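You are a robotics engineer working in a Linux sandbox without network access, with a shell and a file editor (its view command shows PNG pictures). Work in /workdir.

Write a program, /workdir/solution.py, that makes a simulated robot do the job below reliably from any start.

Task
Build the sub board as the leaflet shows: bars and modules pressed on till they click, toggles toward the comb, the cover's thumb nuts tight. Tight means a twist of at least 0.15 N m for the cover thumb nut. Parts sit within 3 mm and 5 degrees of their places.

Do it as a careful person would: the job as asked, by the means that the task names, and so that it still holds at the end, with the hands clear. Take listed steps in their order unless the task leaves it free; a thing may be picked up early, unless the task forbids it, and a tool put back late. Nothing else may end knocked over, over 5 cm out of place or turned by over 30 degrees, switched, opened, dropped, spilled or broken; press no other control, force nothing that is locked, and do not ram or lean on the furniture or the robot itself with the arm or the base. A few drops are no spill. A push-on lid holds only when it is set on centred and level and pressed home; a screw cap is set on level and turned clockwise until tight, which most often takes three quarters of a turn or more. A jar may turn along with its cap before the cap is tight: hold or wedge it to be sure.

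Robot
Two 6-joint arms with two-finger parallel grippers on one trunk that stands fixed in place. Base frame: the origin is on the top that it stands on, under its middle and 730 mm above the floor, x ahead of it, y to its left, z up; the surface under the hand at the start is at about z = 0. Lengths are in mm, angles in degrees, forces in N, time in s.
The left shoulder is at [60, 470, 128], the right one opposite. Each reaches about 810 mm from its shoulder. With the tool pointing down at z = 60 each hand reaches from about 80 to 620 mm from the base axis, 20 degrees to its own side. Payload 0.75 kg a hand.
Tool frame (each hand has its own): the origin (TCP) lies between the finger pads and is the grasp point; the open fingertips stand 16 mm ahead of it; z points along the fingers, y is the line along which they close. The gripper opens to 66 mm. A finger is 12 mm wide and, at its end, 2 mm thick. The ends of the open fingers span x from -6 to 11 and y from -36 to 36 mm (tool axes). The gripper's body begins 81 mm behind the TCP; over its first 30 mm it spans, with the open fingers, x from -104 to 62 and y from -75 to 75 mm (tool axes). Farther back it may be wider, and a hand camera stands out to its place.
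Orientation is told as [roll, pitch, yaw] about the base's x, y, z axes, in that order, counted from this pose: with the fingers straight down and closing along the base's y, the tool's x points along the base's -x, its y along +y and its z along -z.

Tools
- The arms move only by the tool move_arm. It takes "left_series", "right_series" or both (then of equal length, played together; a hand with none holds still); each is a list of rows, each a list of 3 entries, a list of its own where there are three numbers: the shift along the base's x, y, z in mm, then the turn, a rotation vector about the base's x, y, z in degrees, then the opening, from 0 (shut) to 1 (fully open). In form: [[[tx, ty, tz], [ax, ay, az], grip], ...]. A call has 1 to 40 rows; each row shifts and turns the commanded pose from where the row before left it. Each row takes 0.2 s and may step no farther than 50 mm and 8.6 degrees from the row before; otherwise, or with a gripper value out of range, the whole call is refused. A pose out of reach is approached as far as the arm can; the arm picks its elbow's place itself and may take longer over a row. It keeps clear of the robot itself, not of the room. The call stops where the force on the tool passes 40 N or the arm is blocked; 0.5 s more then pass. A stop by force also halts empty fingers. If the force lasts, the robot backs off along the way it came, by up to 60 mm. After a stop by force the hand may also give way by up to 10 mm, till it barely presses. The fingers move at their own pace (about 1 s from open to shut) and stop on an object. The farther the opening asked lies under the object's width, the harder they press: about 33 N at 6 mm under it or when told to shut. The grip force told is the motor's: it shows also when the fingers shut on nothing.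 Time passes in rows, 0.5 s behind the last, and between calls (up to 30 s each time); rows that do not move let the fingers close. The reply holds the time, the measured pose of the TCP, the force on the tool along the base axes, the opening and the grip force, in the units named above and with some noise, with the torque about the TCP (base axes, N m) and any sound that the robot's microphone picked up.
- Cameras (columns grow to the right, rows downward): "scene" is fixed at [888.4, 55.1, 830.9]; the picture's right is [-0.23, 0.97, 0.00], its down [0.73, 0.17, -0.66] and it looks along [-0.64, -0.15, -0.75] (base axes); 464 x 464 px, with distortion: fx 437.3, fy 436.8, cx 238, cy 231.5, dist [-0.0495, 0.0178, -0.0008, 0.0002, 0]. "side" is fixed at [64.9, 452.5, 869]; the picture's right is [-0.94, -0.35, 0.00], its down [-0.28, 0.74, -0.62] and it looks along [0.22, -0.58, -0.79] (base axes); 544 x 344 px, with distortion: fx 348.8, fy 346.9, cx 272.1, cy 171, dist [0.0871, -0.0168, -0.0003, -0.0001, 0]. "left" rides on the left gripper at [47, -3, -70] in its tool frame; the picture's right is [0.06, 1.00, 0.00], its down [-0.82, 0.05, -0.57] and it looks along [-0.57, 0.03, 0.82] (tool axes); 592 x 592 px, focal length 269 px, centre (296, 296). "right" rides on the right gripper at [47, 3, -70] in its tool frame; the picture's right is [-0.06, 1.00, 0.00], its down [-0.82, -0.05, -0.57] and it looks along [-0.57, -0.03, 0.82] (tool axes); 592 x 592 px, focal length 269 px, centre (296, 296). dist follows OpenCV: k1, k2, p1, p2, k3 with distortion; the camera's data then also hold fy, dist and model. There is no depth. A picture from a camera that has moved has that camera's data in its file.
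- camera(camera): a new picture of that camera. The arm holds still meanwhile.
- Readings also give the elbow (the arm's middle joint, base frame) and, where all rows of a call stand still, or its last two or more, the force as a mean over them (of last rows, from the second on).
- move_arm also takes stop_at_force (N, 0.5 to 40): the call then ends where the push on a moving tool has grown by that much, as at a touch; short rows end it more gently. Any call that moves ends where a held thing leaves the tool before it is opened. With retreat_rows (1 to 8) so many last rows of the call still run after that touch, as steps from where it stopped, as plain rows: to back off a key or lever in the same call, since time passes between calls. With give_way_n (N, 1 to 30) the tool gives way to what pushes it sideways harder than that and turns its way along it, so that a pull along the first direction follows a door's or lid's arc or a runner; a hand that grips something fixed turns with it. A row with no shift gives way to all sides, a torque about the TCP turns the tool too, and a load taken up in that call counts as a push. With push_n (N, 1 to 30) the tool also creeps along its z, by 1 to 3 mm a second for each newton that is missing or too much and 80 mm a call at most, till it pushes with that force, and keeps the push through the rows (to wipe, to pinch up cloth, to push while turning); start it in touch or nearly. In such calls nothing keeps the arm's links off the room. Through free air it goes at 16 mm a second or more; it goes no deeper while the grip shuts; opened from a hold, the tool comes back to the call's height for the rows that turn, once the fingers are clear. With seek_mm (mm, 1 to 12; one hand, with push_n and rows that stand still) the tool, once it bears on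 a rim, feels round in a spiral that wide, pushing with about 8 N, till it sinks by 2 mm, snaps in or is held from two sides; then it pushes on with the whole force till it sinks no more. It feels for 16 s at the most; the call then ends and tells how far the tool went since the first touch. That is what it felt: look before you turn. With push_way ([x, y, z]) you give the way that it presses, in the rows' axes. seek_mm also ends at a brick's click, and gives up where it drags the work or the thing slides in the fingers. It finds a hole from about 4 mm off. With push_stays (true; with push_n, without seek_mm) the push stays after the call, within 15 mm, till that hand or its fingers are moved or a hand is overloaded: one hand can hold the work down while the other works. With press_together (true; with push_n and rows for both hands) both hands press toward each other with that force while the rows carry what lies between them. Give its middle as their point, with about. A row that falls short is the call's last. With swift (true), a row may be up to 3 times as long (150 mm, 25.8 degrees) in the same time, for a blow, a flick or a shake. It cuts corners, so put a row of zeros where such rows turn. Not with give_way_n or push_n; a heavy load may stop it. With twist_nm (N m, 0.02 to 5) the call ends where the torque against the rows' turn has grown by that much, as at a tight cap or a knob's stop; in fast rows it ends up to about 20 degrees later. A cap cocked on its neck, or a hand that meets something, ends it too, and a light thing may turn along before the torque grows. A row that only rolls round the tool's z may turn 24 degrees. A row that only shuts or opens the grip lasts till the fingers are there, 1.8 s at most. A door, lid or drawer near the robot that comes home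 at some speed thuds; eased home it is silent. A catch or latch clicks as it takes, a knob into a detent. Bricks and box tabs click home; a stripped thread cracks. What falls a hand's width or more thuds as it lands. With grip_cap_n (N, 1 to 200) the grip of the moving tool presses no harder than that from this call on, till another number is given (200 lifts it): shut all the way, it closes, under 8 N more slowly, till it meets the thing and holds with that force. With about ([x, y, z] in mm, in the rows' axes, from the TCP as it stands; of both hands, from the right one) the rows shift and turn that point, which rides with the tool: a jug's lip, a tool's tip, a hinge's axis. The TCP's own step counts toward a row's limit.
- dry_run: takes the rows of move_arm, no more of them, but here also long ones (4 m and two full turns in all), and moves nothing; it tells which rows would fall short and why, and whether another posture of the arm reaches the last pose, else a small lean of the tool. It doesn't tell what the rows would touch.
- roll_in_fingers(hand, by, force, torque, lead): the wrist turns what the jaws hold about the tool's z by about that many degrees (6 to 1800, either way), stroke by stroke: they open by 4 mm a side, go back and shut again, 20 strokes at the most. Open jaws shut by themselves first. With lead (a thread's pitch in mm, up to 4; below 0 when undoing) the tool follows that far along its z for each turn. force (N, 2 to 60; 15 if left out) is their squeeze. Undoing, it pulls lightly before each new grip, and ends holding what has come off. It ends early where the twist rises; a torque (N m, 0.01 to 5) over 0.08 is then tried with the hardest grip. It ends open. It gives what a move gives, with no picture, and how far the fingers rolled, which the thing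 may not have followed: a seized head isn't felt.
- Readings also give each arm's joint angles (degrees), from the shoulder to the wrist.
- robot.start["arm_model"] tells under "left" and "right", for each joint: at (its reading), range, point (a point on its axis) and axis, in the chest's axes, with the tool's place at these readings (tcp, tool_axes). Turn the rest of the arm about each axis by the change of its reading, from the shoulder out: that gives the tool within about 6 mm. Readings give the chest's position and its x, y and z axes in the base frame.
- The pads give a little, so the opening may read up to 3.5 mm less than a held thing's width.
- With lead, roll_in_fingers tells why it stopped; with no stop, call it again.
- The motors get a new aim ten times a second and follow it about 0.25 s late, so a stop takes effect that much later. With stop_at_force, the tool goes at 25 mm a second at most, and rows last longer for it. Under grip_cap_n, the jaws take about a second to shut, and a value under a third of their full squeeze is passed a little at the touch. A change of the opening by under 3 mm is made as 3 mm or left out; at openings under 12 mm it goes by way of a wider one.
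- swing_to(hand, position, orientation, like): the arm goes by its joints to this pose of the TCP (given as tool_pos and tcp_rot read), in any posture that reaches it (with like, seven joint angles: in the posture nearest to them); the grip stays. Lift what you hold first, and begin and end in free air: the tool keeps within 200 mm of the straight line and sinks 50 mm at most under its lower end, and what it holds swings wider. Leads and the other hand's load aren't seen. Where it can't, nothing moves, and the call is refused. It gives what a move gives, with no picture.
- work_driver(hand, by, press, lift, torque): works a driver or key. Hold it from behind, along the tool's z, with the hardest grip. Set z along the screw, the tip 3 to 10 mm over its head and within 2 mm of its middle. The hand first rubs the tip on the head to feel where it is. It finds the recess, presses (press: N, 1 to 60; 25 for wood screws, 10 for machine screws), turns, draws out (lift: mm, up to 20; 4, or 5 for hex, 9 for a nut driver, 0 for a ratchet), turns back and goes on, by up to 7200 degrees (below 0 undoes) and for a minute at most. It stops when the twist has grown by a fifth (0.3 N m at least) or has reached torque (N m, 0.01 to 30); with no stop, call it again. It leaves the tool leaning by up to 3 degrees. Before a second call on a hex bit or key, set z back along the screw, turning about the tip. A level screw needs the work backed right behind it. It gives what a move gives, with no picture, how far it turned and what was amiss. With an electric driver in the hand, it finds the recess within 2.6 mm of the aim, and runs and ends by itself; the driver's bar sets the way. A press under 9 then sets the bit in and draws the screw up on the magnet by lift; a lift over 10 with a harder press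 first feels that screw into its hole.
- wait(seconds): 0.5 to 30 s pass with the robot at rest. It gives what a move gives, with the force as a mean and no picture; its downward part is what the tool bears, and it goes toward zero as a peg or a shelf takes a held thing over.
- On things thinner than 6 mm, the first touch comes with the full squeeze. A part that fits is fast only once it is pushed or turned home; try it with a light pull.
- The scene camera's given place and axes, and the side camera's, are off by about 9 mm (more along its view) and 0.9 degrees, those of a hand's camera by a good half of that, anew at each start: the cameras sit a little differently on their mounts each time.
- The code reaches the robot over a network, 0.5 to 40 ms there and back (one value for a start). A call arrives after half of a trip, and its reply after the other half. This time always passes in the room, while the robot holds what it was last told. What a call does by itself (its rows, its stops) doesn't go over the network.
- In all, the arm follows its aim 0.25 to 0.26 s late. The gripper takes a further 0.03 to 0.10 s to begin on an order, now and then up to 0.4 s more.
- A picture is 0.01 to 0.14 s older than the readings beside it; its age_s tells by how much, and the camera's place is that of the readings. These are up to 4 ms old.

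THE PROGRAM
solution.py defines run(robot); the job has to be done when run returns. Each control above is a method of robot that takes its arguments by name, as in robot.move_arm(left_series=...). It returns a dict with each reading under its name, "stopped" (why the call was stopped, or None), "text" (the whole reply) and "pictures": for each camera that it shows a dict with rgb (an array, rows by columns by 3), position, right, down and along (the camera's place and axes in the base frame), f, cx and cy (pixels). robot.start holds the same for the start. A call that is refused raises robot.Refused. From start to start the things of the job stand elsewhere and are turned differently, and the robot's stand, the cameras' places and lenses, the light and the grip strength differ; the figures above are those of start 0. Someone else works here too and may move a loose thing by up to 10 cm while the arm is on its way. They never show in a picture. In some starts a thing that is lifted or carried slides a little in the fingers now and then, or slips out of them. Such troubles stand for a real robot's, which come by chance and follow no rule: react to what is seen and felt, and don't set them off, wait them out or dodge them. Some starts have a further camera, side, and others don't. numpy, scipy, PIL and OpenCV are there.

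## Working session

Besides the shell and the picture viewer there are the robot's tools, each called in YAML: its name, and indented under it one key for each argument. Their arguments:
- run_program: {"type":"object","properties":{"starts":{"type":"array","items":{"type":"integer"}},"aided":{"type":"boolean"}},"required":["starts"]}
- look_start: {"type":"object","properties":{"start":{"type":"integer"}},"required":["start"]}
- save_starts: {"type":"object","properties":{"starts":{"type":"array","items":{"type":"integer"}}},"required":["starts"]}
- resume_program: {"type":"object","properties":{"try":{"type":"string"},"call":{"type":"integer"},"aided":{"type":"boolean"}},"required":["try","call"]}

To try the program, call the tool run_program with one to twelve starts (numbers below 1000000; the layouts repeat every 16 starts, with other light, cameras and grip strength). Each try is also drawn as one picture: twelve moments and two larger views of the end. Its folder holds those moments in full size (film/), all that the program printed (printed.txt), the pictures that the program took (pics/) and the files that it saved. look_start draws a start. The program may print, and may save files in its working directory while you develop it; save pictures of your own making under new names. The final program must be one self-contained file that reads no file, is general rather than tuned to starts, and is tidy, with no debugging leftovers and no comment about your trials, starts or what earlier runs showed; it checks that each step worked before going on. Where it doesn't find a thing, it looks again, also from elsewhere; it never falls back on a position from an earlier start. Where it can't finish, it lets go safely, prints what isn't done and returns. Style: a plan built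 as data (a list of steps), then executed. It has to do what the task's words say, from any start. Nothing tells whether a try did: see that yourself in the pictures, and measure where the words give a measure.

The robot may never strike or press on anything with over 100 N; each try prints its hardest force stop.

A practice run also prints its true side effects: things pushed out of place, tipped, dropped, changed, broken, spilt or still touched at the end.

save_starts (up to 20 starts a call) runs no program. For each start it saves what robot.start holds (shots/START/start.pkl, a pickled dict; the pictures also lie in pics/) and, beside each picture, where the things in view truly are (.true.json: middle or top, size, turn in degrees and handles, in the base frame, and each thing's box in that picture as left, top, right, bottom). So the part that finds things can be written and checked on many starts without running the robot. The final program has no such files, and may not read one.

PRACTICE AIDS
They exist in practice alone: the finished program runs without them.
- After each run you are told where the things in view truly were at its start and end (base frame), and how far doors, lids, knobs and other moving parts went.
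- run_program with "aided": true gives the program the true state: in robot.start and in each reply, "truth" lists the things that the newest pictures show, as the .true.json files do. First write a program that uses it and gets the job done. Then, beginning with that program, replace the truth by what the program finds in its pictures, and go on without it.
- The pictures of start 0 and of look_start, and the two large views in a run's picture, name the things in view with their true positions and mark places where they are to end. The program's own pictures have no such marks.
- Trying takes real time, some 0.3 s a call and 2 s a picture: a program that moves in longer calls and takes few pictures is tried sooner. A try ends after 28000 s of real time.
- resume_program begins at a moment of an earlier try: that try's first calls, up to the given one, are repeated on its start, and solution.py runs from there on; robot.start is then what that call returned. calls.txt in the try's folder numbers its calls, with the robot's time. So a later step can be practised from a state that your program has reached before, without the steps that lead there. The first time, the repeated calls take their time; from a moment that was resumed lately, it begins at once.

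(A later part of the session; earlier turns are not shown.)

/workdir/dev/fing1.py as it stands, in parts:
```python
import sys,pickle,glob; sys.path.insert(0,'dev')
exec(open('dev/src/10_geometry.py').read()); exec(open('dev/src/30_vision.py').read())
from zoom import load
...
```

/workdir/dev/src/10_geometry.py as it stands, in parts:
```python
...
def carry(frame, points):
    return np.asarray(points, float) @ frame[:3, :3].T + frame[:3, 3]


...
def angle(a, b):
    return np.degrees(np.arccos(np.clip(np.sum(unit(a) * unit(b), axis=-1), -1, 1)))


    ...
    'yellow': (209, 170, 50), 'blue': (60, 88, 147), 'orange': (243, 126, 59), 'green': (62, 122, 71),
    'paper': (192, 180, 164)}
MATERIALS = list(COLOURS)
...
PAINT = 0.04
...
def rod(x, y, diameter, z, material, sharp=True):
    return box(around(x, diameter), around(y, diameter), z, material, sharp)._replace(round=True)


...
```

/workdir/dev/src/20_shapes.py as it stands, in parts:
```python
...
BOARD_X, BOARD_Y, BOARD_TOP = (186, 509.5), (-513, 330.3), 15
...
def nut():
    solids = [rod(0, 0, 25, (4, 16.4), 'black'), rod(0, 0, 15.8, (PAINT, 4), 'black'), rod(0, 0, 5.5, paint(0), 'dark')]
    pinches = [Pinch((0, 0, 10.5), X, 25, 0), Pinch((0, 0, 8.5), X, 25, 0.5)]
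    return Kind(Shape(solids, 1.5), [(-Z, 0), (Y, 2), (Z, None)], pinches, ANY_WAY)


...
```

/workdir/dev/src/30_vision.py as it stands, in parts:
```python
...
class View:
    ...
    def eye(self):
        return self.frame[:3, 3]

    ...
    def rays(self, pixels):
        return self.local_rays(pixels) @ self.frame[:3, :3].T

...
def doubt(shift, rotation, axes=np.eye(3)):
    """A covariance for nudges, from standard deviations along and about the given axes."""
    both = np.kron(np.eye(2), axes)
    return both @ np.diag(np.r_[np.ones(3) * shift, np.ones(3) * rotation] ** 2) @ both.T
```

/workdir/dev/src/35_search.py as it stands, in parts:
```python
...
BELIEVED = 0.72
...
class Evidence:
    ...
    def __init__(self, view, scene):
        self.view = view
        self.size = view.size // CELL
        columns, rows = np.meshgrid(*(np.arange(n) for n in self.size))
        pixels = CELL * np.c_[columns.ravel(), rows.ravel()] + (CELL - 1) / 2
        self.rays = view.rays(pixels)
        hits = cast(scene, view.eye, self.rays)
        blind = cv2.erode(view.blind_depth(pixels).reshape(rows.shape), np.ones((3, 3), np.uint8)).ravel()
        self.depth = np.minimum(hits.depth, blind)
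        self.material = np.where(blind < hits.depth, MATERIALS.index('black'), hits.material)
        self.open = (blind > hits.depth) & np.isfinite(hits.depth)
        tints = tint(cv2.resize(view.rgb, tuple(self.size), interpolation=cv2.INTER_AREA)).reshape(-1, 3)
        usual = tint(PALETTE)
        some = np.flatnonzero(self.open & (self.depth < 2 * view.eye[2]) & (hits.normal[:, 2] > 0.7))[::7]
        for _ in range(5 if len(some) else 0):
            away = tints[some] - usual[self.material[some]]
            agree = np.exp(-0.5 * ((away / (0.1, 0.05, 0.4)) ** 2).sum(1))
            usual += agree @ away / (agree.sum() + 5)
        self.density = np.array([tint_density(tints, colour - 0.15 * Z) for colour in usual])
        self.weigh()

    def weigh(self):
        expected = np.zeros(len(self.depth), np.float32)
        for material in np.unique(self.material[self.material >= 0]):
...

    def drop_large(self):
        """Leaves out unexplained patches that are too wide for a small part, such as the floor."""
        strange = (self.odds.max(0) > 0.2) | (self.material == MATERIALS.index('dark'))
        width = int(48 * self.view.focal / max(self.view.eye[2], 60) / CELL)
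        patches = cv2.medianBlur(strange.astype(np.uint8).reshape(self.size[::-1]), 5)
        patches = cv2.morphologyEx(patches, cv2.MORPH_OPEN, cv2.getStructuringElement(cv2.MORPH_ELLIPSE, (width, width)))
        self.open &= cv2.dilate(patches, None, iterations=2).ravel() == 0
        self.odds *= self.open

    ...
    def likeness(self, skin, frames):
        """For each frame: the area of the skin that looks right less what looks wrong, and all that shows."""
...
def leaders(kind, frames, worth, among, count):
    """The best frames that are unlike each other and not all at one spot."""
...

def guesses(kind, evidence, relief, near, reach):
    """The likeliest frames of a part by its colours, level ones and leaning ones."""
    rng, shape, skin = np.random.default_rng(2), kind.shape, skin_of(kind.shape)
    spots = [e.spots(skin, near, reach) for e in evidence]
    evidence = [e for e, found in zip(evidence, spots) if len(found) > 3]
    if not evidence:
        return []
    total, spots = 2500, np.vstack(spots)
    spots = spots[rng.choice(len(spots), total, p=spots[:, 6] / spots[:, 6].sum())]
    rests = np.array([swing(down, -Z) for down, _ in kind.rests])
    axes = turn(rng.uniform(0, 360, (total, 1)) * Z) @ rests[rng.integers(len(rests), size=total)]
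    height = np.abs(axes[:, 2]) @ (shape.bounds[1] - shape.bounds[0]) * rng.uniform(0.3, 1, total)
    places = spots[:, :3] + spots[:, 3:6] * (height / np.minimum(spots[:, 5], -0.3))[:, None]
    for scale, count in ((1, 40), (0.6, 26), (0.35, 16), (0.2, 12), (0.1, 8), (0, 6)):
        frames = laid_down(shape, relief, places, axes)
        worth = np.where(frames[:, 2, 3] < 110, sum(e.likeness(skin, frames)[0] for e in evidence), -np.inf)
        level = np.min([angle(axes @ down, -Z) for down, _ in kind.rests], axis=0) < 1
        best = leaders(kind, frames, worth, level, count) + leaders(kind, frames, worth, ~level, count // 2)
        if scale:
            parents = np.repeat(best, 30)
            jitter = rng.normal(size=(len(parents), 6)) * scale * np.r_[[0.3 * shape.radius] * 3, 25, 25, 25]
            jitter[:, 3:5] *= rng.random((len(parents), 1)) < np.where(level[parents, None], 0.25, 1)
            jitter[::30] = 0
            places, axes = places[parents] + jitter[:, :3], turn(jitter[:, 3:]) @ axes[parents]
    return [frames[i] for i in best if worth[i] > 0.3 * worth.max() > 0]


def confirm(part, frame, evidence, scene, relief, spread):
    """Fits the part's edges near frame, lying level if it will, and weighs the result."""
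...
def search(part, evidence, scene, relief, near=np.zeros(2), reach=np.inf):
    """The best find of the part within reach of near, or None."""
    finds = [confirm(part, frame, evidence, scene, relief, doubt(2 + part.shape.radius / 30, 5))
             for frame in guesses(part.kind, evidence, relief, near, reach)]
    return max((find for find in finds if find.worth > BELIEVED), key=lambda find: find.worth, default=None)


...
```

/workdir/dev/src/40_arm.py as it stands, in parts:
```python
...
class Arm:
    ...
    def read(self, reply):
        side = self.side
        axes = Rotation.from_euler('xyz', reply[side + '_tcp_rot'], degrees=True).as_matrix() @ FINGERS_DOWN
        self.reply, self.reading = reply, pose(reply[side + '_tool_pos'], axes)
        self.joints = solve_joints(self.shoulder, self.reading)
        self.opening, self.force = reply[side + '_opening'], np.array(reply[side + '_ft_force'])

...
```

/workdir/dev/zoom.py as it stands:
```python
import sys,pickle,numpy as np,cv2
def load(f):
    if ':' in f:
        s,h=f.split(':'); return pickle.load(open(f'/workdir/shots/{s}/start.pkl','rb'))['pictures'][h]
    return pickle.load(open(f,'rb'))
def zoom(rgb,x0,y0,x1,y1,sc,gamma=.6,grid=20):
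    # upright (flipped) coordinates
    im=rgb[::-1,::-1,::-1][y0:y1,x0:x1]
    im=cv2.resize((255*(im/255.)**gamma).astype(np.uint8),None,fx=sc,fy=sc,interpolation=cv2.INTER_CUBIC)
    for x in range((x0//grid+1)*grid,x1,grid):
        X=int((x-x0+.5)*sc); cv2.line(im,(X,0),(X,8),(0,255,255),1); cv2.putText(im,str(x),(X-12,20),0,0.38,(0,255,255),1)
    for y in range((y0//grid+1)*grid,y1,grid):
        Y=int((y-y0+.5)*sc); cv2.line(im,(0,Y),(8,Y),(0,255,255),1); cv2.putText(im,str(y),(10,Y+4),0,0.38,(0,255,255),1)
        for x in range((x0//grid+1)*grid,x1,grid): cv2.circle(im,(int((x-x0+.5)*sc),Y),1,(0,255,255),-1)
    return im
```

```bash
cd /workdir/dev; cat src/60_bench.py src/70_job.py x1.py lib.py debug.py build.sh t5.py ev.py all5.sh
```

```text
# ----------------------------------------------------------------------------------------------
# The bench: both arms, and what is known of the things between them
# ----------------------------------------------------------------------------------------------
class Trouble(Exception):
    pass


def upright(x, y, z, yaw=0.0, pitch=0.0):
    return pose((x, y, z), turn(yaw * Z) @ turn(pitch * Y) @ FINGERS_DOWN)


PARKING = {'left': upright(260, 400, 260), 'right': upright(300, -480, 260)}
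SURVEY = {'left': [(250, 70, -30), (300, 210, 0), (470, 170, 0)],
          'right': [(260, -120, 0), (440, -80, 0), (400, -360, 0), (200, -480, 0), (160, -260, 0)]}
SIGHT = unit((-0.2, 0, 1))


class Bench:
    def __init__(self, robot, parts):
        self.robot, self.parts = robot, parts
        self.leaflet = LEAFLET.moved(LEAFLET.frame)
        base = self.place_overview(robot.start['pictures']['scene'])
        self.arms = {side: Arm(robot, side, base) for side in ('left', 'right')}
        self.table, self.stand = Body('table', TABLE, base), Body('stand', STAND, base)

    def nested(self):
        return [part.moved(part.nest) for part in self.parts if part.nest is not None]

    def place_overview(self, picture):
        """Finds the kit in the fixed camera's picture. Gives the robot's base in the kit's frame."""
        given = pose(picture['position'], np.c_[picture['right'], picture['down'], picture['along']])
        view, marks = View(picture, given), [CASE, BOARD] + self.nested()
        spread, fits = doubt((9, 9, 16), 0.9, given[:3, :3]), []
        for shift in (0, -45, 45, -90, 90):
            view.frame = shifted(given, shift * Y)
            fits.append((fit_camera(view, marks, marks, spread + doubt((8, 16, 0), 0), 3000, 4).score, view.frame))
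        self.overview = max(fits, key=lambda fit: fit[0])[1]
        centre = pose((CASE_X, CASE_Y, BOARD_TOP))
        lever = np.eye(6)
        lever[:3, 3:] = RAD * np.cross(np.eye(3), centre[:3, 3] - given[:3, 3]).T
        slide = doubt((10, 60, 0), (0, 0, 0.5))
        step = slide @ np.linalg.solve(slide + lever @ spread @ lever.T,
                                       offset(self.overview @ inverse(given) @ centre, centre))
        return nudged(centre, step) @ inverse(centre)

    def bodies(self, without=None):
        parts = [part for part in self.parts if part.frame is not None and part is not without]
        return [CASE, BOARD, self.leaflet, self.stand] + parts

    def relief(self, without=None):
        return Relief([body for body in self.bodies(without) if all(body is not a.held for a in self.arms.values())])

    def travel(self, arm, goal):
        """Takes the arm through the air to the tool frame goal."""
        load = None if arm.held is None else carry(arm.in_hand, arm.held.shape.points[::3])
        gap, legs = air_way(arm, arm.calibration.joints(goal), self.relief(), load)
        return not legs or arm.follow(legs)

    def park(self, arm):
        if not arm.parked:
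            self.travel(arm, PARKING[arm.side])
            arm.parked = True

    def viewpoint(self, arm, point, distance, yaw=None, earlier=()):
        """A tool frame from which the camera looks down on the point, unlike the earlier views."""
        outward = unit((point - carry(arm.calibration.base_frame(), arm.shoulder)) * (1, 1, 0))
        axes = np.array([turn(lean * np.cross(outward, Z)) @ turn(degrees * Z) @ FINGERS_DOWN
                         for lean in range(-10, 41, 5) for degrees in (range(0, 360, 30) if yaw is None else [yaw])])
        sights = axes @ SIGHT
        tools = pose(point - distance * sights - axes @ arm.mount[:3, 3], axes)
        joints = arm.calibration.rough_joints(tools)
        room = joint_room(joints)
        cost = (angle(sights, -Z) / 20) ** 2 + 6 * np.exp(-room / 8) + np.abs(joints - arm.joints).max(1) / 100
        for view in earlier:
            cost += 3 * np.exp(-angle(sights, point - view.eye) / 12 - angle(axes[..., 1], view.frame[:3, 0]) / 60)
        cost[(room < 4) | (self.relief().hand_gap(tools, FULL_OPENING, (12, 12, 24)) < 12)] = np.inf
        return tools[cost.argmin()] if np.isfinite(cost.min()) else None
# ----------------------------------------------------------------------------------------------
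# The job, as the leaflet shows it
# ----------------------------------------------------------------------------------------------
MODULES = [('main switch', 2, 'red', ()), ('earth leakage breaker', 2, 'black', (-9,)),
           ('twenty five amp breaker', 1, 'yellow', (0,)), ('first twenty amp breaker', 1, 'blue', (0,)),
           ('second twenty amp breaker', 1, 'blue', (0,)), ('ten amp breaker', 1, 'orange', (0,)),
           ('six amp breaker', 1, 'green', (0,)), ('blank module', 1, None, ())]


def make_parts():
    parts = [Part(name, module(*looks), (x, y, BOARD_TOP)) for (name, *looks), (x, y, _) in zip(MODULES, MODULE_NESTS)]
    parts += [Part('sub board cover', cover(), (408, -373, BOARD_TOP)), Part('earth bar', bar('green')),
              Part('neutral bar', bar('blue')), Part('comb busbar', comb())]
    kind = entry()
    parts += [Part(f'cable entry {k}', kind) for k in range(3)]
    kind = nut()
    parts += [Part(f'cover thumb nut {k}', kind) for k in range(2)]
    return parts
def main(robot):
    spec=[(2,'red',[]),(2,'black',[-9]),(1,'yellow',[0]),(1,'blue',[0]),(1,'blue',[0]),(1,'orange',[0]),(1,'green',[0]),(1,None,[])]
    parts=[Part(str(i),module(*s),(x,y,15)) for i,(s,(x,y,_)) in enumerate(zip(spec,MODULE_NESTS))]
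    b=Bench(robot,parts); out=[]; mounts={}
    for p in parts: p.frame=p.nest
    dbg('base',offset(b.stand.frame,pose()))
    for side in ('left','right'):
        arm=b.arms[side]
        if side=='left' and b.arms['right'].tool()[1,3]>-300: b.park(b.arms['right'])
        for k,(x,y,yaw) in enumerate(SURVEY[side]):
            T=b.viewpoint(arm,np.array([x,y,15.]),270,yaw)
            if T is None: dbg('no viewpoint',x,y); continue
            b.travel(arm,T)
            if k==0:
                vs=[(View(robot.start['pictures'][side],None),66.)]
                sc=arm.find_mount(vs); dbg('mount1',sc,offset(arm.mount,nominal_mount(side)))
                vs.append((arm.picture(),arm.opening))
                sc=arm.find_mount(vs); dbg('mount4',sc,offset(arm.mount,nominal_mount(side)),[o for _,o in vs]); mounts[side]=arm.mount
            v=arm.picture(); F=v.frame; marks=[CASE,BOARD]+b.nested()
            fit=arm.locate(v,marks,marks); dbg(side,v.located,fit.score,fit.support,offset(v.frame,F),'miss',offset(arm.tool(),T),arm.joints)
            out.append((side,len(robot.log)-1,v.frame,v.blinds,v.located,arm.joints))
        dbg(arm.calibration.state.reshape(5,6)); b.park(arm)
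    robot.camera(camera='scene'); out.append(('scene',len(robot.log)-1,b.overview,(),True,None))
    pickle.dump((out,b.stand.frame,mounts,{s:a.calibration.base_frame() for s,a in b.arms.items()}),open('views.pkl','wb'))
import sys,glob,pickle,os,time
for _f in sorted(glob.glob('/workdir/dev/src/*.py')): exec(compile(open(_f).read(),_f,'exec'))
np.set_printoptions(precision=2,suppress=True,linewidth=220)
_s=open('/workdir/dev/ba.py').read(); exec(_s[_s.index('def overlay'):_s.index('class Par')])
def start(n): return pickle.load(open(f'/workdir/shots/{n}/start.pkl','rb'))
def unpack(p): return dict(p,rgb=cv2.imdecode(p['rgb'],1))
def replay(d): return pickle.load(open(f'/workdir/runs/{d}/replay.pkl','rb'))
def rundir(pat): return os.path.basename(sorted(glob.glob(f'/workdir/runs/{pat}'))[-1])
def survey(n):
    """views of layout n"""
    d=rundir(f'01[12]_start{112+n}'); R=replay(d); out,base,mounts,bases=pickle.load(open(f'/workdir/runs/{d}/views.pkl','rb')); vs=[]
    for side,i,frame,bl,loc,j in out:
        v=View(unpack(R[i][2]['pictures'][side]),frame,bl); v.side=side; v.name=f'{n}{side[0]}{len(vs)}'; v.located=loc; vs.append(v)
    return vs,bases,R
import re
def truth(n):
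    txt=open('/workdir/truth_all.txt').read().split('== start ')[1:]; sh={2:-50,10:50,11:50,13:50}.get(n,0); out=[]
    for l in [t for t in txt if int(t.split()[0])==n][0].splitlines()[1:]:
        m=re.match(r'\s*(.*?) (\[.*?\]) (\[.*?\]) (\S+) (\S+) (\[.*?\])',l)
        out.append((m[1],np.array(eval(m[2]),float)-[0,sh,0],float(m[4]),float(m[5])))
    return out
def versus(name,shape,frame,T):
    c=carry(frame,shape.middle); ts=[t for t in T if t[0] in name]; t=min(ts,key=lambda t:np.linalg.norm(t[1]-c))
    return c-t[1],t[3],angle(frame[:3,2],Z),t[2],np.degrees(np.arctan2(-frame[1,1],-frame[0,1]))

# ======================= DEV ONLY =======================
import pickle, traceback, time
np.set_printoptions(precision=2, suppress=True, linewidth=200)
class Recorder:
    def __init__(s, robot):
        s._r = robot; s.start = robot.start; s.Refused = robot.Refused; s.log = [('start', {}, s._pack(robot.start))]
    def _pack(s, r):
        r = dict(r); r['pictures'] = {k: dict(p, rgb=cv2.imencode('.jpg', np.asarray(p['rgb']), [1, 98, cv2.IMWRITE_JPEG_SAMPLING_FACTOR, cv2.IMWRITE_JPEG_SAMPLING_FACTOR_444])[1]) for k, p in r.get('pictures', {}).items()}
        return r
    def __getattr__(s, name):
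        def f(**kw):
            r = getattr(s._r, name)(**kw); s.log.append((name, kw, s._pack(r))); return r
        return f
REC = None
_LOG = []
def dbg(*a):
    _LOG.append(f'[{len(REC.log) - 1 if REC else 0}] ' + ' '.join(f'{x:.2f}' if isinstance(x, (float, np.floating)) else str(x) for x in a))
def run(robot):
    global REC
    REC = Recorder(robot); t = time.process_time()
    try: main(REC)
    except Exception: dbg(traceback.format_exc()); print(traceback.format_exc()[-600:])
    finally:
        dbg('cpu', time.process_time() - t)
        pickle.dump(REC.log, open('replay.pkl', 'wb')); open('log.txt', 'w').write('\n'.join(_LOG) + '\n')
#!/bin/bash
# build.sh [experiment.py]: dev build with recorder; build.sh final: the plain program
cd /workdir/dev
join() { first=1; for f in "$@"; do [ $first = 1 ] || printf '\n\n'; first=0; cat $f; done; }
if [ "$1" = final ]; then join src/*.py > ../solution.py
else (join src/*.py; echo; echo "main = globals().get('run')"; cat debug.py; [ -f hooks.py ] && cat hooks.py; [ -n "$1" ] && cat "$@") > ../solution.py; fi
cd ..; python3 -c "import solution" && wc -l solution.py
exec(open('lib.py').read())
_c=confirm; LAST={}
def confirm(part,*a):
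    f=_c(part,*a); LAST[f.frame.tobytes()]=f; return f
for n in map(int,sys.argv[1:]):
    vs,bases,R=survey(n); T=truth(n); parts=make_parts(); base=bases['right']
    scene=[CASE,BOARD,LEAFLET,Body('stand',STAND,base),Body('table',TABLE,base)]
    t=time.time(); search_all(parts,vs[:-1],scene); print('layout',n,'%.1f'%(time.time()-t))
    for p in parts:
        if p.frame is None: print('  NONE',p.name); continue
        f=LAST[p.frame.tobytes()]; e,tt,mt,ty,my=versus(p.name,p.shape,f.frame,T)
        print('  ','srch','%-26s'%p.name,'OK','fill %.2f score %.2f sup %d worth %.2f'%(f.fill,f.fit.score,f.fit.support,f.worth),e.round(1),'tilt %d/%d yaw %d/%d'%(tt,mt,ty,my),p.middle().round())
    pickle.dump({p.name:p.frame for p in parts},open(f'found{n}.pkl','wb'))
import re,numpy as np
st={}
for l in open('o1.txt').read().splitlines()+open('o2.txt').read().splitlines():
    if l.startswith('layout'): n=l.split()[1]; print(l,end="; "); continue
    if 'NONE' in l: print(n,l); continue
    e=np.array(re.search(r"\[(.*?)\]",l)[1].split(),float); ok=' OK ' in l; tt,mt=map(int,re.search(r'tilt (\d+)/(\d+)',l).groups())
    good=np.abs(e).max()<2.5 and (abs(tt-mt)<7)
    f,s=map(float,re.search(r'fill (\S+) score (\S+)',l).groups())
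    if ok and good: st.setdefault(l[8:34].strip().rstrip('012 ').split()[-1],[]).append((f,s))
    elif not('nest' in l and not ok and not good): print(n,l)
for k,v in st.items(): print(k,len(v),np.min(v,0),np.median(v,0))
(python3 t5.py 0 1 2 3 4 5 6 7 > o1.txt &  python3 t5.py 8 9 10 11 12 13 14 15 > o2.txt; wait); python3 ev.py
```

View /workdir/start0/pics/000_scene.png

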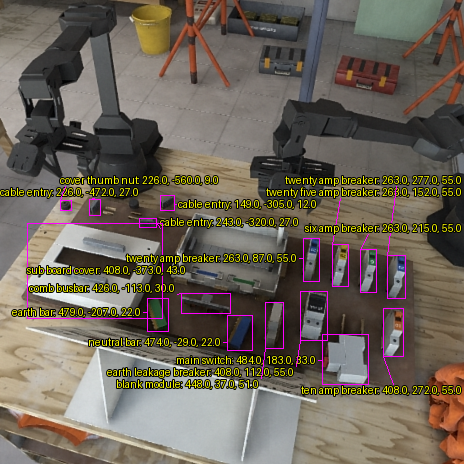

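```bash
cd /workdir/dev; cat t10.py; sed -n '/def overlay/,/class Par/p' ba.py; ls ../runs; ls ../runs/012_start124 | head -20; head -30 ../truth_all.txt
```

```text
exec(open('lib.py').read())
ims=[]
for n,name in [(7,'earth leakage breaker'),(10,'main switch'),(0,'cover thumb nut 0'),(15,'cover thumb nut 0'),(13,'cover thumb nut 0'),(4,'cable entry 0'),(11,'cable entry 0')]:
    vs,bases,R=survey(n); parts=make_parts(); base=bases['right']; F=pickle.load(open(f'found{n}.pkl','rb')); T=truth(n)
    scene=[CASE,BOARD,LEAFLET,Body('stand',STAND,base),Body('table',TABLE,base)]
    me=[p for p in parts if p.name==name][0]
    for p in parts:
        if F[p.name] is not None and p is not me and (p.shape.radius>30 or me.shape.radius<30): p.frame=F[p.name]; scene.append(p)
    ev=[Evidence(v,scene) for v in vs[:-1]]
    if me.shape.radius<30: [e.drop_large() for e in ev]
    rel=Relief(scene); print(n,name)
    ts=[t for t in T if t[0] in name and all(np.linalg.norm(t[1]-p.middle())>8 for p in scene[5:])]; c=ts[0][1]; print('  truth',ts)
    fs=[]
    for g in guesses(me.kind,ev,rel,np.zeros(2),np.inf):
        f=confirm(me,g,ev,scene,rel,doubt(2 + me.shape.radius / 30, 5)); fs.append(f)
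        print('   ',carry(g,me.shape.middle).round(),'%3d'%angle(g[:3,2],Z),'->',carry(f.frame,me.shape.middle).round(),'%3d'%angle(f.frame[:3,2],Z),'fill %.2f score %.2f sup %d worth %.2f'%(f.fill,f.fit.score,f.fit.support,f.worth))
    f=min(fs,key=lambda f:np.linalg.norm(carry(f.frame,me.shape.middle)-c)-10*f.worth); b=me.moved(f.frame)
    vv=sorted([v for v in vs[:-1] if v.inside(v.project(c)[0],5)],key=lambda v:v.project(c)[1]+1000*np.isfinite(v.blind_depth(v.project(c)[0][None]))[0])
    for v in (vv*2)[:2]: ims.append(closeup(v,c,1.6*me.shape.radius,240,[b],scene=scene,r=.6))
sheet(ims,6)
def overlay(v,bodies,sc=1,crop=None,gamma=.7,flip=True,showblind=False,scene=None,r=.7):
    im=(255*(np.clip(v.rgb,0,255)/255)**gamma).astype(np.uint8)[:,:,::-1].copy()
    if showblind:
        g=np.mgrid[0:im.shape[0],0:im.shape[1]].reshape(2,-1).T[:,::-1].astype(float); m=np.isfinite(v.blind_depth(g)).reshape(im.shape[:2]).astype(np.uint8)
        im[(cv2.dilate(m,np.ones((3,3),np.uint8))-m)>0]=(255,0,255)
    pts=[v.project(carry(b.frame,seen_edges(v,b,scene or bodies,5000).points))[0] for b in bodies]
    H,W=im.shape[:2]
    if flip: im=im[::-1,::-1]; pts=[np.array([W-1,H-1])-p for p in pts]
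    x0,y0,x1,y1=crop or (0,0,W,H)
    pad=600; im=cv2.copyMakeBorder(np.ascontiguousarray(im),pad,pad,pad,pad,0)[y0+pad:y1+pad,x0+pad:x1+pad]
    im=cv2.resize(im,None,fx=sc,fy=sc,interpolation=cv2.INTER_CUBIC)
    for i,P in enumerate(pts):
        for p in P: cv2.circle(im,tuple(np.int32(((p-[x0,y0]+.5)*sc-.5)*16)),int(16*r),[(0,0,255),(0,255,0),(255,0,255),(0,255,255),(255,255,0)][i%5],-1,cv2.LINE_AA,4)
    cv2.putText(im,getattr(v,'name','').split('/')[-1][:4],(3,14),0,.5,(0,255,255),1)
    return im
def closeup(v,point,radius,size=400,bodies=(),**kw):
    p,d=v.project(np.array(point,float)); p=v.size-1-p; R=max(10,int(radius*v.focal/d)); x,y=int(p[0]),int(p[1])
    return cv2.resize(overlay(v,bodies,size/(2*R),(x-R,y-R,x+R,y+R),**kw),(size,size))
def sheet(ims,cols,out='/workdir/v/a.png'):
    ims=list(ims)
    while len(ims)%cols: ims.append(ims[0]*0)
    cv2.imwrite(out,np.vstack([np.hstack(ims[i:i+cols]) for i in range(0,len(ims),cols)]))
class Par(dict):
002_start14
003_start0
004_start0
005_start0
006_start8
007_start3
008_start3
009_start106
010_start106
010_start107
011_start112
011_start113
011_start114
011_start115
012_start116
012_start117
012_start118
012_start119
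012_start120
012_start121
012_start122
012_start123
012_start124
012_start125
012_start126
012_start127
calls.txt
film
film.png
log.txt
pics
printed.txt
replay.pkl
solution.py
views.pkl
== start 0 16
   blank module [448, 37, 51] [17, 82, 72] -90 0 [15, 87] 
   cable entry [149, -305, 12] [36, 11, 23] -32 0 [0, 23] 
   cable entry [226, -472, 27] [36, 11, 23] -3 0 [15, 38] 
   cable entry [243, -320, 27] [36, 11, 23] 101 0 [15, 38] 
   comb busbar [426, -113, 30] [104, 25, 23] -90 0 [18, 41] 
   cover thumb nut [226, -560, 9] [25, 25, 17] 144 180 [0, 17] 
   earth bar [479, -207, 22] [70, 14, 26] 37 90 [15, 29] 
   earth leakage breaker [408, 112, 55] [35, 82, 80] -90 0 [15, 95] 
   main switch [484, 183, 33] [35, 82, 80] -83 90 [15, 50] 
   neutral bar [474, -29, 22] [70, 14, 26] -9 90 [15, 29] 
   six amp breaker [263, 215, 55] [17, 82, 80] -90 0 [15, 95] 
   sub board cover [408, -373, 43] [235, 180, 55] -90 0 [15, 70] 
   ten amp breaker [408, 272, 55] [17, 82, 80] -90 0 [15, 95] 
   twenty amp breaker [263, 87, 55] [17, 82, 80] -90 0 [15, 95] 
   twenty amp breaker [263, 277, 55] [17, 82, 80] -90 0 [15, 95] 
   twenty five amp breaker [263, 152, 55] [17, 82, 80] -90 0 [15, 95] 
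== start 1 16
   blank module [448, 37, 51] [17, 82, 72] -90 0 [15, 87] 
   cable entry [132, -197, 12] [36, 11, 23] -89 0 [0, 23] 
   cable entry [163, -330, 12] [36, 11, 23] 158 0 [0, 23] 
   cable entry [237, -509, 27] [36, 11, 23] 80 0 [15, 38] 
   comb busbar [435, -159, 29] [104, 25, 23] -96 3 [15, 44] 
   cover thumb nut [221, -257, 24] [25, 25, 17] 48 0 [15, 32] 
   earth bar [483, -156, 28] [70, 14, 26] -90 0 [15, 41] 
   earth leakage breaker [408, 112, 55] [35, 82, 80] -90 0 [15, 95] 
   main switch [496, 194, 33] [35, 82, 80] 1 90 [15, 50] 
   neutral bar [437, -21, 22] [70, 14, 26] 106 90 [15, 29] 
   six amp breaker [263, 215, 55] [17, 82, 80] -90 0 [15, 95] 
   sub board cover [408, -373, 43] [235, 180, 55] -90 0 [15, 70] 
```

```bash
cd /workdir/dev; time python3 t10.py 2>&1 | cut -c1-170
```

```text
7 earth leakage breaker
  truth [('earth leakage breaker', array([479., 111.,  33.]), 34.0, 90.0)]
    [ 215. -625.   18.]  89 -> [ 208. -631.   18.]  89 fill 0.80 score 0.25 sup 147 worth 0.65
    [ 205. -632.   18.]  89 -> [ 208. -632.   18.]  89 fill 0.80 score 0.25 sup 147 worth 0.65
    [ 214. -634.   18.]  89 -> [ 219. -630.   17.]  87 fill 0.80 score 0.09 sup 112 worth 0.38
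    [ 223. -632.   18.]  90 -> [ 218. -629.   14.]  94 fill 0.69 score 0.08 sup 139 worth 0.27
    [ 387. -628.   18.]  89 -> [ 392. -627.   14.]  85 fill 0.54 score 0.11 sup 134 worth 0.21
    [ 133. -637.   18.]  89 -> [ 135. -628.   12.]  84 fill 0.75 score 0.19 sup 104 worth 0.30
    [ 216. -626.   19.]  91 -> [ 211. -626.   18.]  89 fill 0.79 score 0.22 sup 144 worth 0.61
    [ 215. -637.   19.]  91 -> [ 220. -637.   18.]  90 fill 0.80 score 0.07 sup 134 worth 0.48
    [ 385. -628.   19.]  90 -> [ 381. -627.   17.]  94 fill 0.58 score 0.15 sup 142 worth 0.34
10 main switch
  truth [('main switch', array([339., 162.,  55.]), 0.0, 0.0)]
    [ 213. -626.   18.]  89 -> [ 208. -626.   18.]  89 fill 0.69 score 0.23 sup 153 worth 0.57
    [ 223. -641.   18.]  89 -> [ 228. -635.   13.] 104 fill 0.62 score 0.12 sup 148 worth 0.06
    [ 118. -652.   39.]  89 -> [ 113. -649.   41.]  91 fill 0.79 score 0.06 sup 87 worth 0.46
    [ 216. -642.   18.]  89 -> [ 222. -638.   18.]  92 fill 0.68 score 0.07 sup 150 worth 0.41
    [ 194. -632.   18.]  89 -> [ 195. -632.   18.]  89 fill 0.77 score 0.17 sup 123 worth 0.55
    [ 120. -635.   39.]  89 -> [ 126. -635.   35.]  90 fill 0.67 score 0.17 sup 128 worth 0.44
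    [ 215. -621.   23.]  86 -> [ 208. -626.   18.]  89 fill 0.69 score 0.22 sup 153 worth 0.57
    [ 118. -653.   38.]  88 -> [ 114. -651.   40.]  89 fill 0.80 score 0.05 sup 91 worth 0.44
    [ 124. -641.   47.]  80 -> [ 126. -645.   55.]  80 fill 0.78 score 0.08 sup 97 worth 0.31
0 cover thumb nut 0
  truth [('cover thumb nut', array([ 226., -560.,    9.]), 144.0, 180.0)]
    [ 227. -564.   12.]  89 -> [ 225. -561.    9.]  89 fill -0.08 score 0.24 sup 23 worth 0.14
    [ 228. -565.   12.]  89 -> [ 226. -560.    5.]  91 fill -0.45 score 0.54 sup 23 worth 0.11
    [ 228. -564.   13.]  89 -> [ 227. -559.    7.]  93 fill 0.02 score 0.46 sup 24 worth 0.34
    [ 228. -570.    8.]   0 -> [ 230. -572.   11.]   1 fill 0.29 score 0.30 sup 19 worth 0.43
    [ 227. -563.   13.]  84 -> [ 226. -558.    6.]  81 fill -0.17 score 0.59 sup 24 worth 0.32
    [ 228. -561.   13.]  66 -> [ 226. -557.    8.]  63 fill -0.19 score 0.50 sup 13 worth 0.30
15 cover thumb nut 0
  truth [('cover thumb nut', array([ 203., -530.,   12.]), -6.0, 87.0)]
    [ 275. -394.   28.]  89 -> [ 276. -393.   24.]  89 fill 0.08 score 0.51 sup 19 worth 0.47
    [ 275. -391.   28.]  89 -> [ 274. -388.   26.]  89 fill -0.01 score 0.43 sup 23 worth 0.42
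    [ 272. -397.   28.]  89 -> [ 273. -394.   27.]  89 fill 0.24 score 0.39 sup 24 worth 0.51
    [ 274. -395.   28.]  89 -> [ 276. -394.   25.]  88 fill 0.17 score 0.44 sup 19 worth 0.48
    [ 203. -531.   12.]  89 -> [ 205. -527.   12.]  91 fill 0.01 score 0.45 sup 16 worth 0.46
    [ 203. -530.   12.]  89 -> [ 201. -528.   12.]  84 fill 0.05 score 0.31 sup 24 worth 0.34
    [ 274. -394.   28.]  89 -> [ 276. -393.   25.]  88 fill 0.17 score 0.46 sup 18 worth 0.49
    [ 274. -394.   29.] 108 -> [ 276. -395.   26.] 108 fill 0.19 score 0.42 sup 20 worth 0.48
    [ 206. -530.   13.]  82 -> [ 202. -531.   13.]  82 fill 0.12 score 0.37 sup 23 worth 0.43
13 cover thumb nut 0
  truth [('cover thumb nut', array([ 283., -254.,   24.]), 175.0, 0.0)]
    [ 284. -253.   28.]  89 -> [ 280. -251.   27.]  94 fill 0.12 score 0.34 sup 80 worth 0.41
    [ 286. -254.   28.]  89 -> [ 283. -250.   27.]  89 fill 0.25 score 0.39 sup 68 worth 0.51
    [ 283. -254.   28.]  89 -> [ 279. -253.   27.]  92 fill 0.11 score 0.36 sup 78 worth 0.42
    [ 284. -253.   28.]  89 -> [ 280. -254.   26.]  94 fill 0.15 score 0.37 sup 80 worth 0.45
    [ 284. -254.   29.] 102 -> [ 284. -255.   28.] 102 fill 0.50 score 0.28 sup 66 worth 0.53
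    [ 283. -254.   30.] 128 -> [ 284. -254.   29.] 132 fill 0.46 score 0.32 sup 78 worth 0.55
4 cable entry 0
  truth [('cable entry', array([ 126., -358.,   12.]), 158.0, 0.0)]
    [ 393. -605.   18.]  89 -> [ 393. -603.   17.]  90 fill 0.68 score 0.07 sup 28 worth 0.41
    [ 402. -607.   11.]   0 -> [ 404. -606.   12.]   0 fill 0.63 score 0.13 sup 24 worth 0.45
    [ 398. -605.   11.]   0 -> [ 398. -603.   11.]   0 fill 0.63 score 0.08 sup 17 worth 0.40
    [ 400. -607.   11.]   0 -> [ 405. -608.   11.]   0 fill 0.63 score 0.16 sup 21 worth 0.47
    [ 426. -618.    5.]  89 -> [ 425. -618.    5.]  89 fill 0.43 score 0.01 sup 27 worth 0.23
    [ 425. -620.    5.]  89 -> [ 425. -620.    5.]  89 fill 0.38 score 0.03 sup 19 worth 0.22
    [ 390. -603.   21.]  68 -> [ 391. -600.   21.]  69 fill 0.64 score 0.13 sup 23 worth 0.45
    [ 392. -602.   18.]  86 -> [ 392. -600.   16.]  86 fill 0.63 score 0.10 sup 23 worth 0.41
    [ 419. -612.    6.]  91 -> [ 418. -612.    6.]  91 fill 0.58 score 0.02 sup 21 worth 0.31
11 cable entry 0
  truth [('cable entry', array([ 233., -525.,   20.]), 85.0, 37.0)]
    [ 235. -530.   11.]   0 -> [ 234. -526.   10.]   4 fill 0.42 score 0.46 sup 45 worth 0.22
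    [ 234. -523.   18.]  89 -> [ 232. -519.   18.]  94 fill 0.27 score 0.39 sup 36 worth 0.10
    [ 233. -521.   26.]   0 -> [ 231. -522.   25.]   6 fill 0.31 score 0.41 sup 66 worth 0.53
    [ 234. -525.   18.]  89 -> [ 232. -528.   18.]  84 fill 0.47 score 0.36 sup 41 worth 0.55
    [ 336. -598.   18.]  89 -> [ 335. -598.   17.]  90 fill 0.60 score 0.15 sup 27 worth 0.45
    [ 336. -601.   11.]   0 -> [ 336. -598.   11.]   0 fill 0.55 score 0.23 sup 27 worth 0.51
    [ 234. -521.   20.]  41 -> [ 233. -524.   20.]  39 fill 0.56 score 0.60 sup 55 worth 0.88
    [ 234. -525.   20.] 127 -> [ 230. -521.   19.] 128 fill 0.18 score 0.37 sup 58 worth 0.43
    [ 333. -597.   20.]  69 -> [ 334. -596.   20.]  67 fill 0.60 score 0.47 sup 19 worth 0.77
real	0m26.391s
user	0m43.055s
sys	0m0.805s
```

View /workdir/v/a.png

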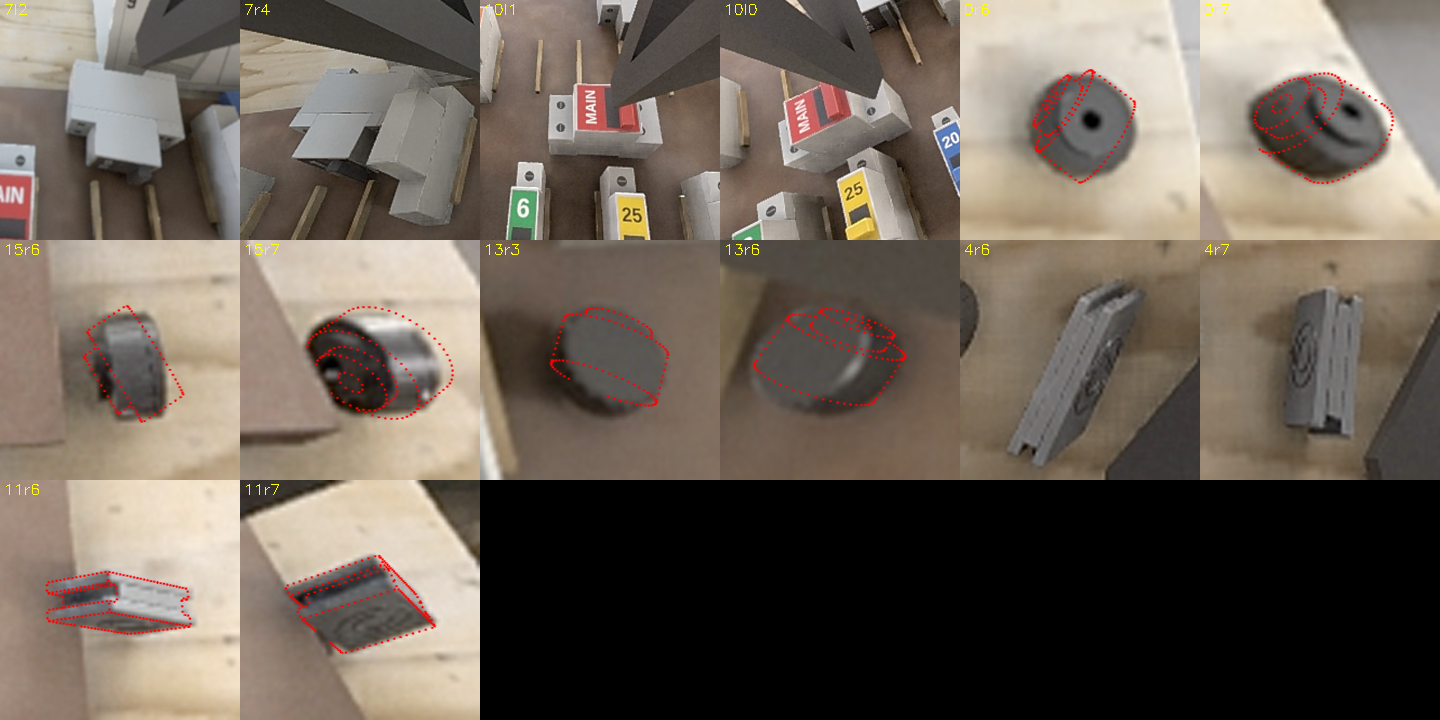

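```bash
cd /workdir/dev; python3 - <<'E'
import re
p='src/10_geometry.py'; s=open(p).read()
s=s.replace("    'paper': (192, 180, 164)}","    'gloss': (76, 75, 75), 'paper': (192, 180, 164)}")
open(p,'w').write(s)
p='src/20_shapes.py'; s=open(p).read()
s=s.replace("rod(0, 0, 25, (4, 16.4), 'black'), rod(0, 0, 15.8, (PAINT, 4), 'black')","rod(0, 0, 25, (4, 16.4), 'gloss'), rod(0, 0, 15.8, (PAINT, 4), 'gloss')")
open(p,'w').write(s)
p='src/35_search.py'; s=open(p).read()
s=s.replace('''    def drop_large(self):
        """Leaves out unexplained patches that are too wide for a small part, such as the floor."""
''','''    def drop_large(self, everywhere):
        """Leaves out unexplained patches that are too wide for a small part, or only those of the floor."""
''')
s=s.replace('''        self.open &= cv2.dilate(patches, None, iterations=2).ravel() == 0
''','''        aside = self.view.eye[1] + self.rays[:, 1] * np.minimum(self.depth, 1e4) < BOARD_Y[0] - 30
        self.open &= (cv2.dilate(patches, None, iterations=2).ravel() == 0) | ~(everywhere | aside)
''')
s=s.replace('''        self.weigh()

    def weigh(self):''','''        self.weigh()
        self.drop_large(False)

    def weigh(self):''')
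s=s.replace("e.drop_large()","e.drop_large(True)")
s=s.replace('''def guesses(kind, evidence, relief, near, reach):''','''def guesses(kind, evidence, relief, near, reach, spurned):''')
s=s.replace('''    total, spots = 2500, np.vstack(spots)
    spots = spots[rng.choice(len(spots), total, p=spots[:, 6] / spots[:, 6].sum())]
''','''
    def chance(places):
        """Less for places off the board's end, and near those that have been looked into."""
        odds = np.exp(np.minimum(places[:, 1] - BOARD_Y[0] + 50, 0) / 35)
        for place in spurned:
            odds[np.linalg.norm(places[:, :2] - place[:2], axis=1) < 1.3 * shape.radius] *= 0.02
        return odds

    total, spots = 2500, np.vstack(spots)
    weights = spots[:, 6] * chance(spots)
    spots = spots[rng.choice(len(spots), total, p=weights / weights.sum())]
''')
s=s.replace('''        worth = np.where(frames[:, 2, 3] < 110, sum(e.likeness(skin, frames)[0] for e in evidence), -np.inf)
        level = np.min([angle(axes @ down, -Z) for down, _ in kind.rests], axis=0) < 1
        best = leaders(kind, frames, worth, level, count) + leaders(kind, frames, worth, ~level, count // 2)
''','''        worth = sum(e.likeness(skin, frames)[0] for e in evidence)
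        worth = np.where(frames[:, 2, 3] < 110, np.minimum(worth, worth * chance(places)), -np.inf)
        rest = np.array([angle(axes @ down, -Z) < 1 for down, _ in kind.rests])
        level = rest.any(0)
        best = leaders(kind, frames, worth, level, count) + leaders(kind, frames, worth, ~level, count // 2)
        best = list(dict.fromkeys(best + [i for own in rest for i in leaders(kind, frames, worth, own, count // 6)]))
''')
s=s.replace('''    finds = [confirm(part, frame, evidence, scene, relief, doubt(2 + part.shape.radius / 30, 5))
             for frame in guesses(part.kind, evidence, relief, near, reach)]
    return max((find for find in finds if find.worth > BELIEVED), key=lambda find: find.worth, default=None)
''','''    spurned = []
    for _ in range(3):
        frames = guesses(part.kind, evidence, relief, near, reach, spurned)
        finds = [confirm(part, frame, evidence, scene, relief, doubt(2 + part.shape.radius / 30, 5)) for frame in frames]
        best = max(finds, key=lambda find: find.worth, default=None)
        if best is None or best.worth > BELIEVED:
            return best
        spurned += [carry(frame, part.shape.middle) for frame in frames[:2]]
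    return None
''')
open(p,'w').write(s)
E
time bash all5.sh | cut -c1-200
```

```text
layout 0 28.5; 0    srch cover thumb nut 1          OK fill 0.49 score 0.65 sup 47 worth 0.90 [-36.3 180.9  13.7] tilt 180/0 yaw 144/-59 [ 190. -379.   23.]
layout 1 22.5; 1    srch cover thumb nut 0          OK fill 0.31 score 0.70 sup 22 worth 0.85 [  36.4 -177.6   -0.9] tilt 0/0 yaw 48/90 [ 257. -435.   23.]
layout 2 28.4; 2    srch cover thumb nut 0          OK fill 0.45 score 0.70 sup 21 worth 0.92 [ 138.2 -281.    14.1] tilt 0/0 yaw 1/17 [ 273. -475.   23.]
layout 3 24.5; 3    srch sub board cover            OK fill 0.82 score 0.70 sup 606 worth 1.07 [-0.   0.3 -2.6] tilt 0/0 yaw -90/-90 [ 408. -373.   40.]
3   NONE cover thumb nut 0
3   NONE cover thumb nut 1
layout 4 31.2; 4    srch sub board cover            OK fill 0.77 score 0.73 sup 632 worth 1.05 [-0.1  0.1 -2.7] tilt 0/0 yaw -90/-90 [ 408. -373.   40.]
4   NONE cable entry 0
4   NONE cover thumb nut 0
layout 5 29.2; 5    srch cover thumb nut 0          OK fill 0.20 score 0.74 sup 22 worth 0.84 [  46.8 -179.3   -0.8] tilt 0/0 yaw 176/33 [ 267. -426.   23.]
layout 6 27.1; 6    srch cover thumb nut 0          OK fill 0.24 score 0.71 sup 38 worth 0.79 [  13.5 -176.1   -0.3] tilt 0/3 yaw 4/-172 [ 288. -447.   24.]
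layout 7 25.4; 7    srch sub board cover            OK fill 0.79 score 0.69 sup 571 worth 1.03 [-0.1  0.3 -2.6] tilt 0/0 yaw -90/-90 [ 408. -373.   40.]
7    srch cover thumb nut 0          OK fill 0.21 score 0.69 sup 31 worth 0.74 [  33.8 -128.8   -2.9] tilt 7/2 yaw 92/-146 [ 277. -434.   21.]
layout 8 32.8; 8    srch cover thumb nut 0          OK fill 0.29 score 0.77 sup 22 worth 0.92 [ 103.7 -289.9   14.2] tilt 0/0 yaw -148/1 [ 259. -440.   23.]
layout 9 29.1; 9    srch cover thumb nut 1          OK fill 0.38 score 0.82 sup 36 worth 1.01 [   3.6 -231.    -0.9] tilt 7/0 yaw 127/-108 [ 225. -502.   23.]
layout 10 27.4; 10    srch cable entry 2              OK fill 0.66 score 0.83 sup 46 worth 1.12 [ 1.  -1.8 -0.9] tilt 0/8 yaw -144/35 [ 229. -487.   26.]
10    srch cover thumb nut 0          OK fill 0.44 score 0.58 sup 48 worth 0.80 [  9.2 -90.7   2.1] tilt 0/46 yaw 10/-67 [ 172. -390.   11.]
layout 11 28.6; 11    srch sub board cover            OK fill 0.80 score 0.66 sup 614 worth 0.98 [-0.4  0.4 -3.2] tilt 0/0 yaw -90/-90 [ 408. -373.   40.]
11    srch cable entry 1              OK fill 0.68 score 0.55 sup 58 worth 0.89 [ 0.7 -2.9 -1.4] tilt 90/90 yaw -104/-103 [ 162. -347.    5.]
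11    srch cable entry 2              OK fill 0.72 score 0.72 sup 52 worth 1.04 [ 0.6 -0.8 -2.5] tilt 0/1 yaw -123/57 [ 191. -449.   25.]
11   NONE cover thumb nut 0
11    srch cover thumb nut 1          OK fill 0.34 score 0.66 sup 34 worth 0.76 [ -31.5 -145.7   -3.7] tilt 0/0 yaw -28/20 [ 230. -401.   20.]
layout 12 24.4; 12    srch cover thumb nut 0          OK fill 0.59 score 0.52 sup 45 worth 0.82 [ 29.9 -54.1  -0.9] tilt 0/0 yaw -73/-55 [ 171. -412.    8.]
layout 13 24.1; 13   NONE cover thumb nut 0
13    srch cover thumb nut 1          OK fill 0.53 score 0.61 sup 50 worth 0.88 [-146.9 -151.3  -14.9] tilt 0/0 yaw 175/138 [ 136. -405.    9.]
layout 14 23.6; 14    srch cover thumb nut 1          OK fill 0.46 score 0.72 sup 36 worth 0.95 [  81.7 -105.    14.1] tilt 0/0 yaw 12/-74 [ 235. -480.   23.]
layout 15 24.4; 15    srch sub board cover            OK fill 0.82 score 0.70 sup 628 worth 1.07 [-0.   0.5 -2.5] tilt 0/0 yaw -90/-90 [ 408. -373.   41.]
15   NONE cover thumb nut 0
15   NONE cover thumb nut 1
switch 16 [0.35 0.63] [0.465 0.77 ]
breaker 96 [0.23 0.62] [0.5 0.8]
module 16 [0.58 0.74] [0.69 0.79]
cover 11 [0.78 0.6 ] [0.81 0.76]
bar 32 [0.35 0.65] [0.58 0.72]
busbar 16 [0.4  0.72] [0.55  0.795]
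entry 44 [0.53 0.42] [0.74  0.645]
nut 12 [0.01 0.58] [0.445 0.655]
real	3m38.140s
user	7m9.242s
sys	0m2.382s
```

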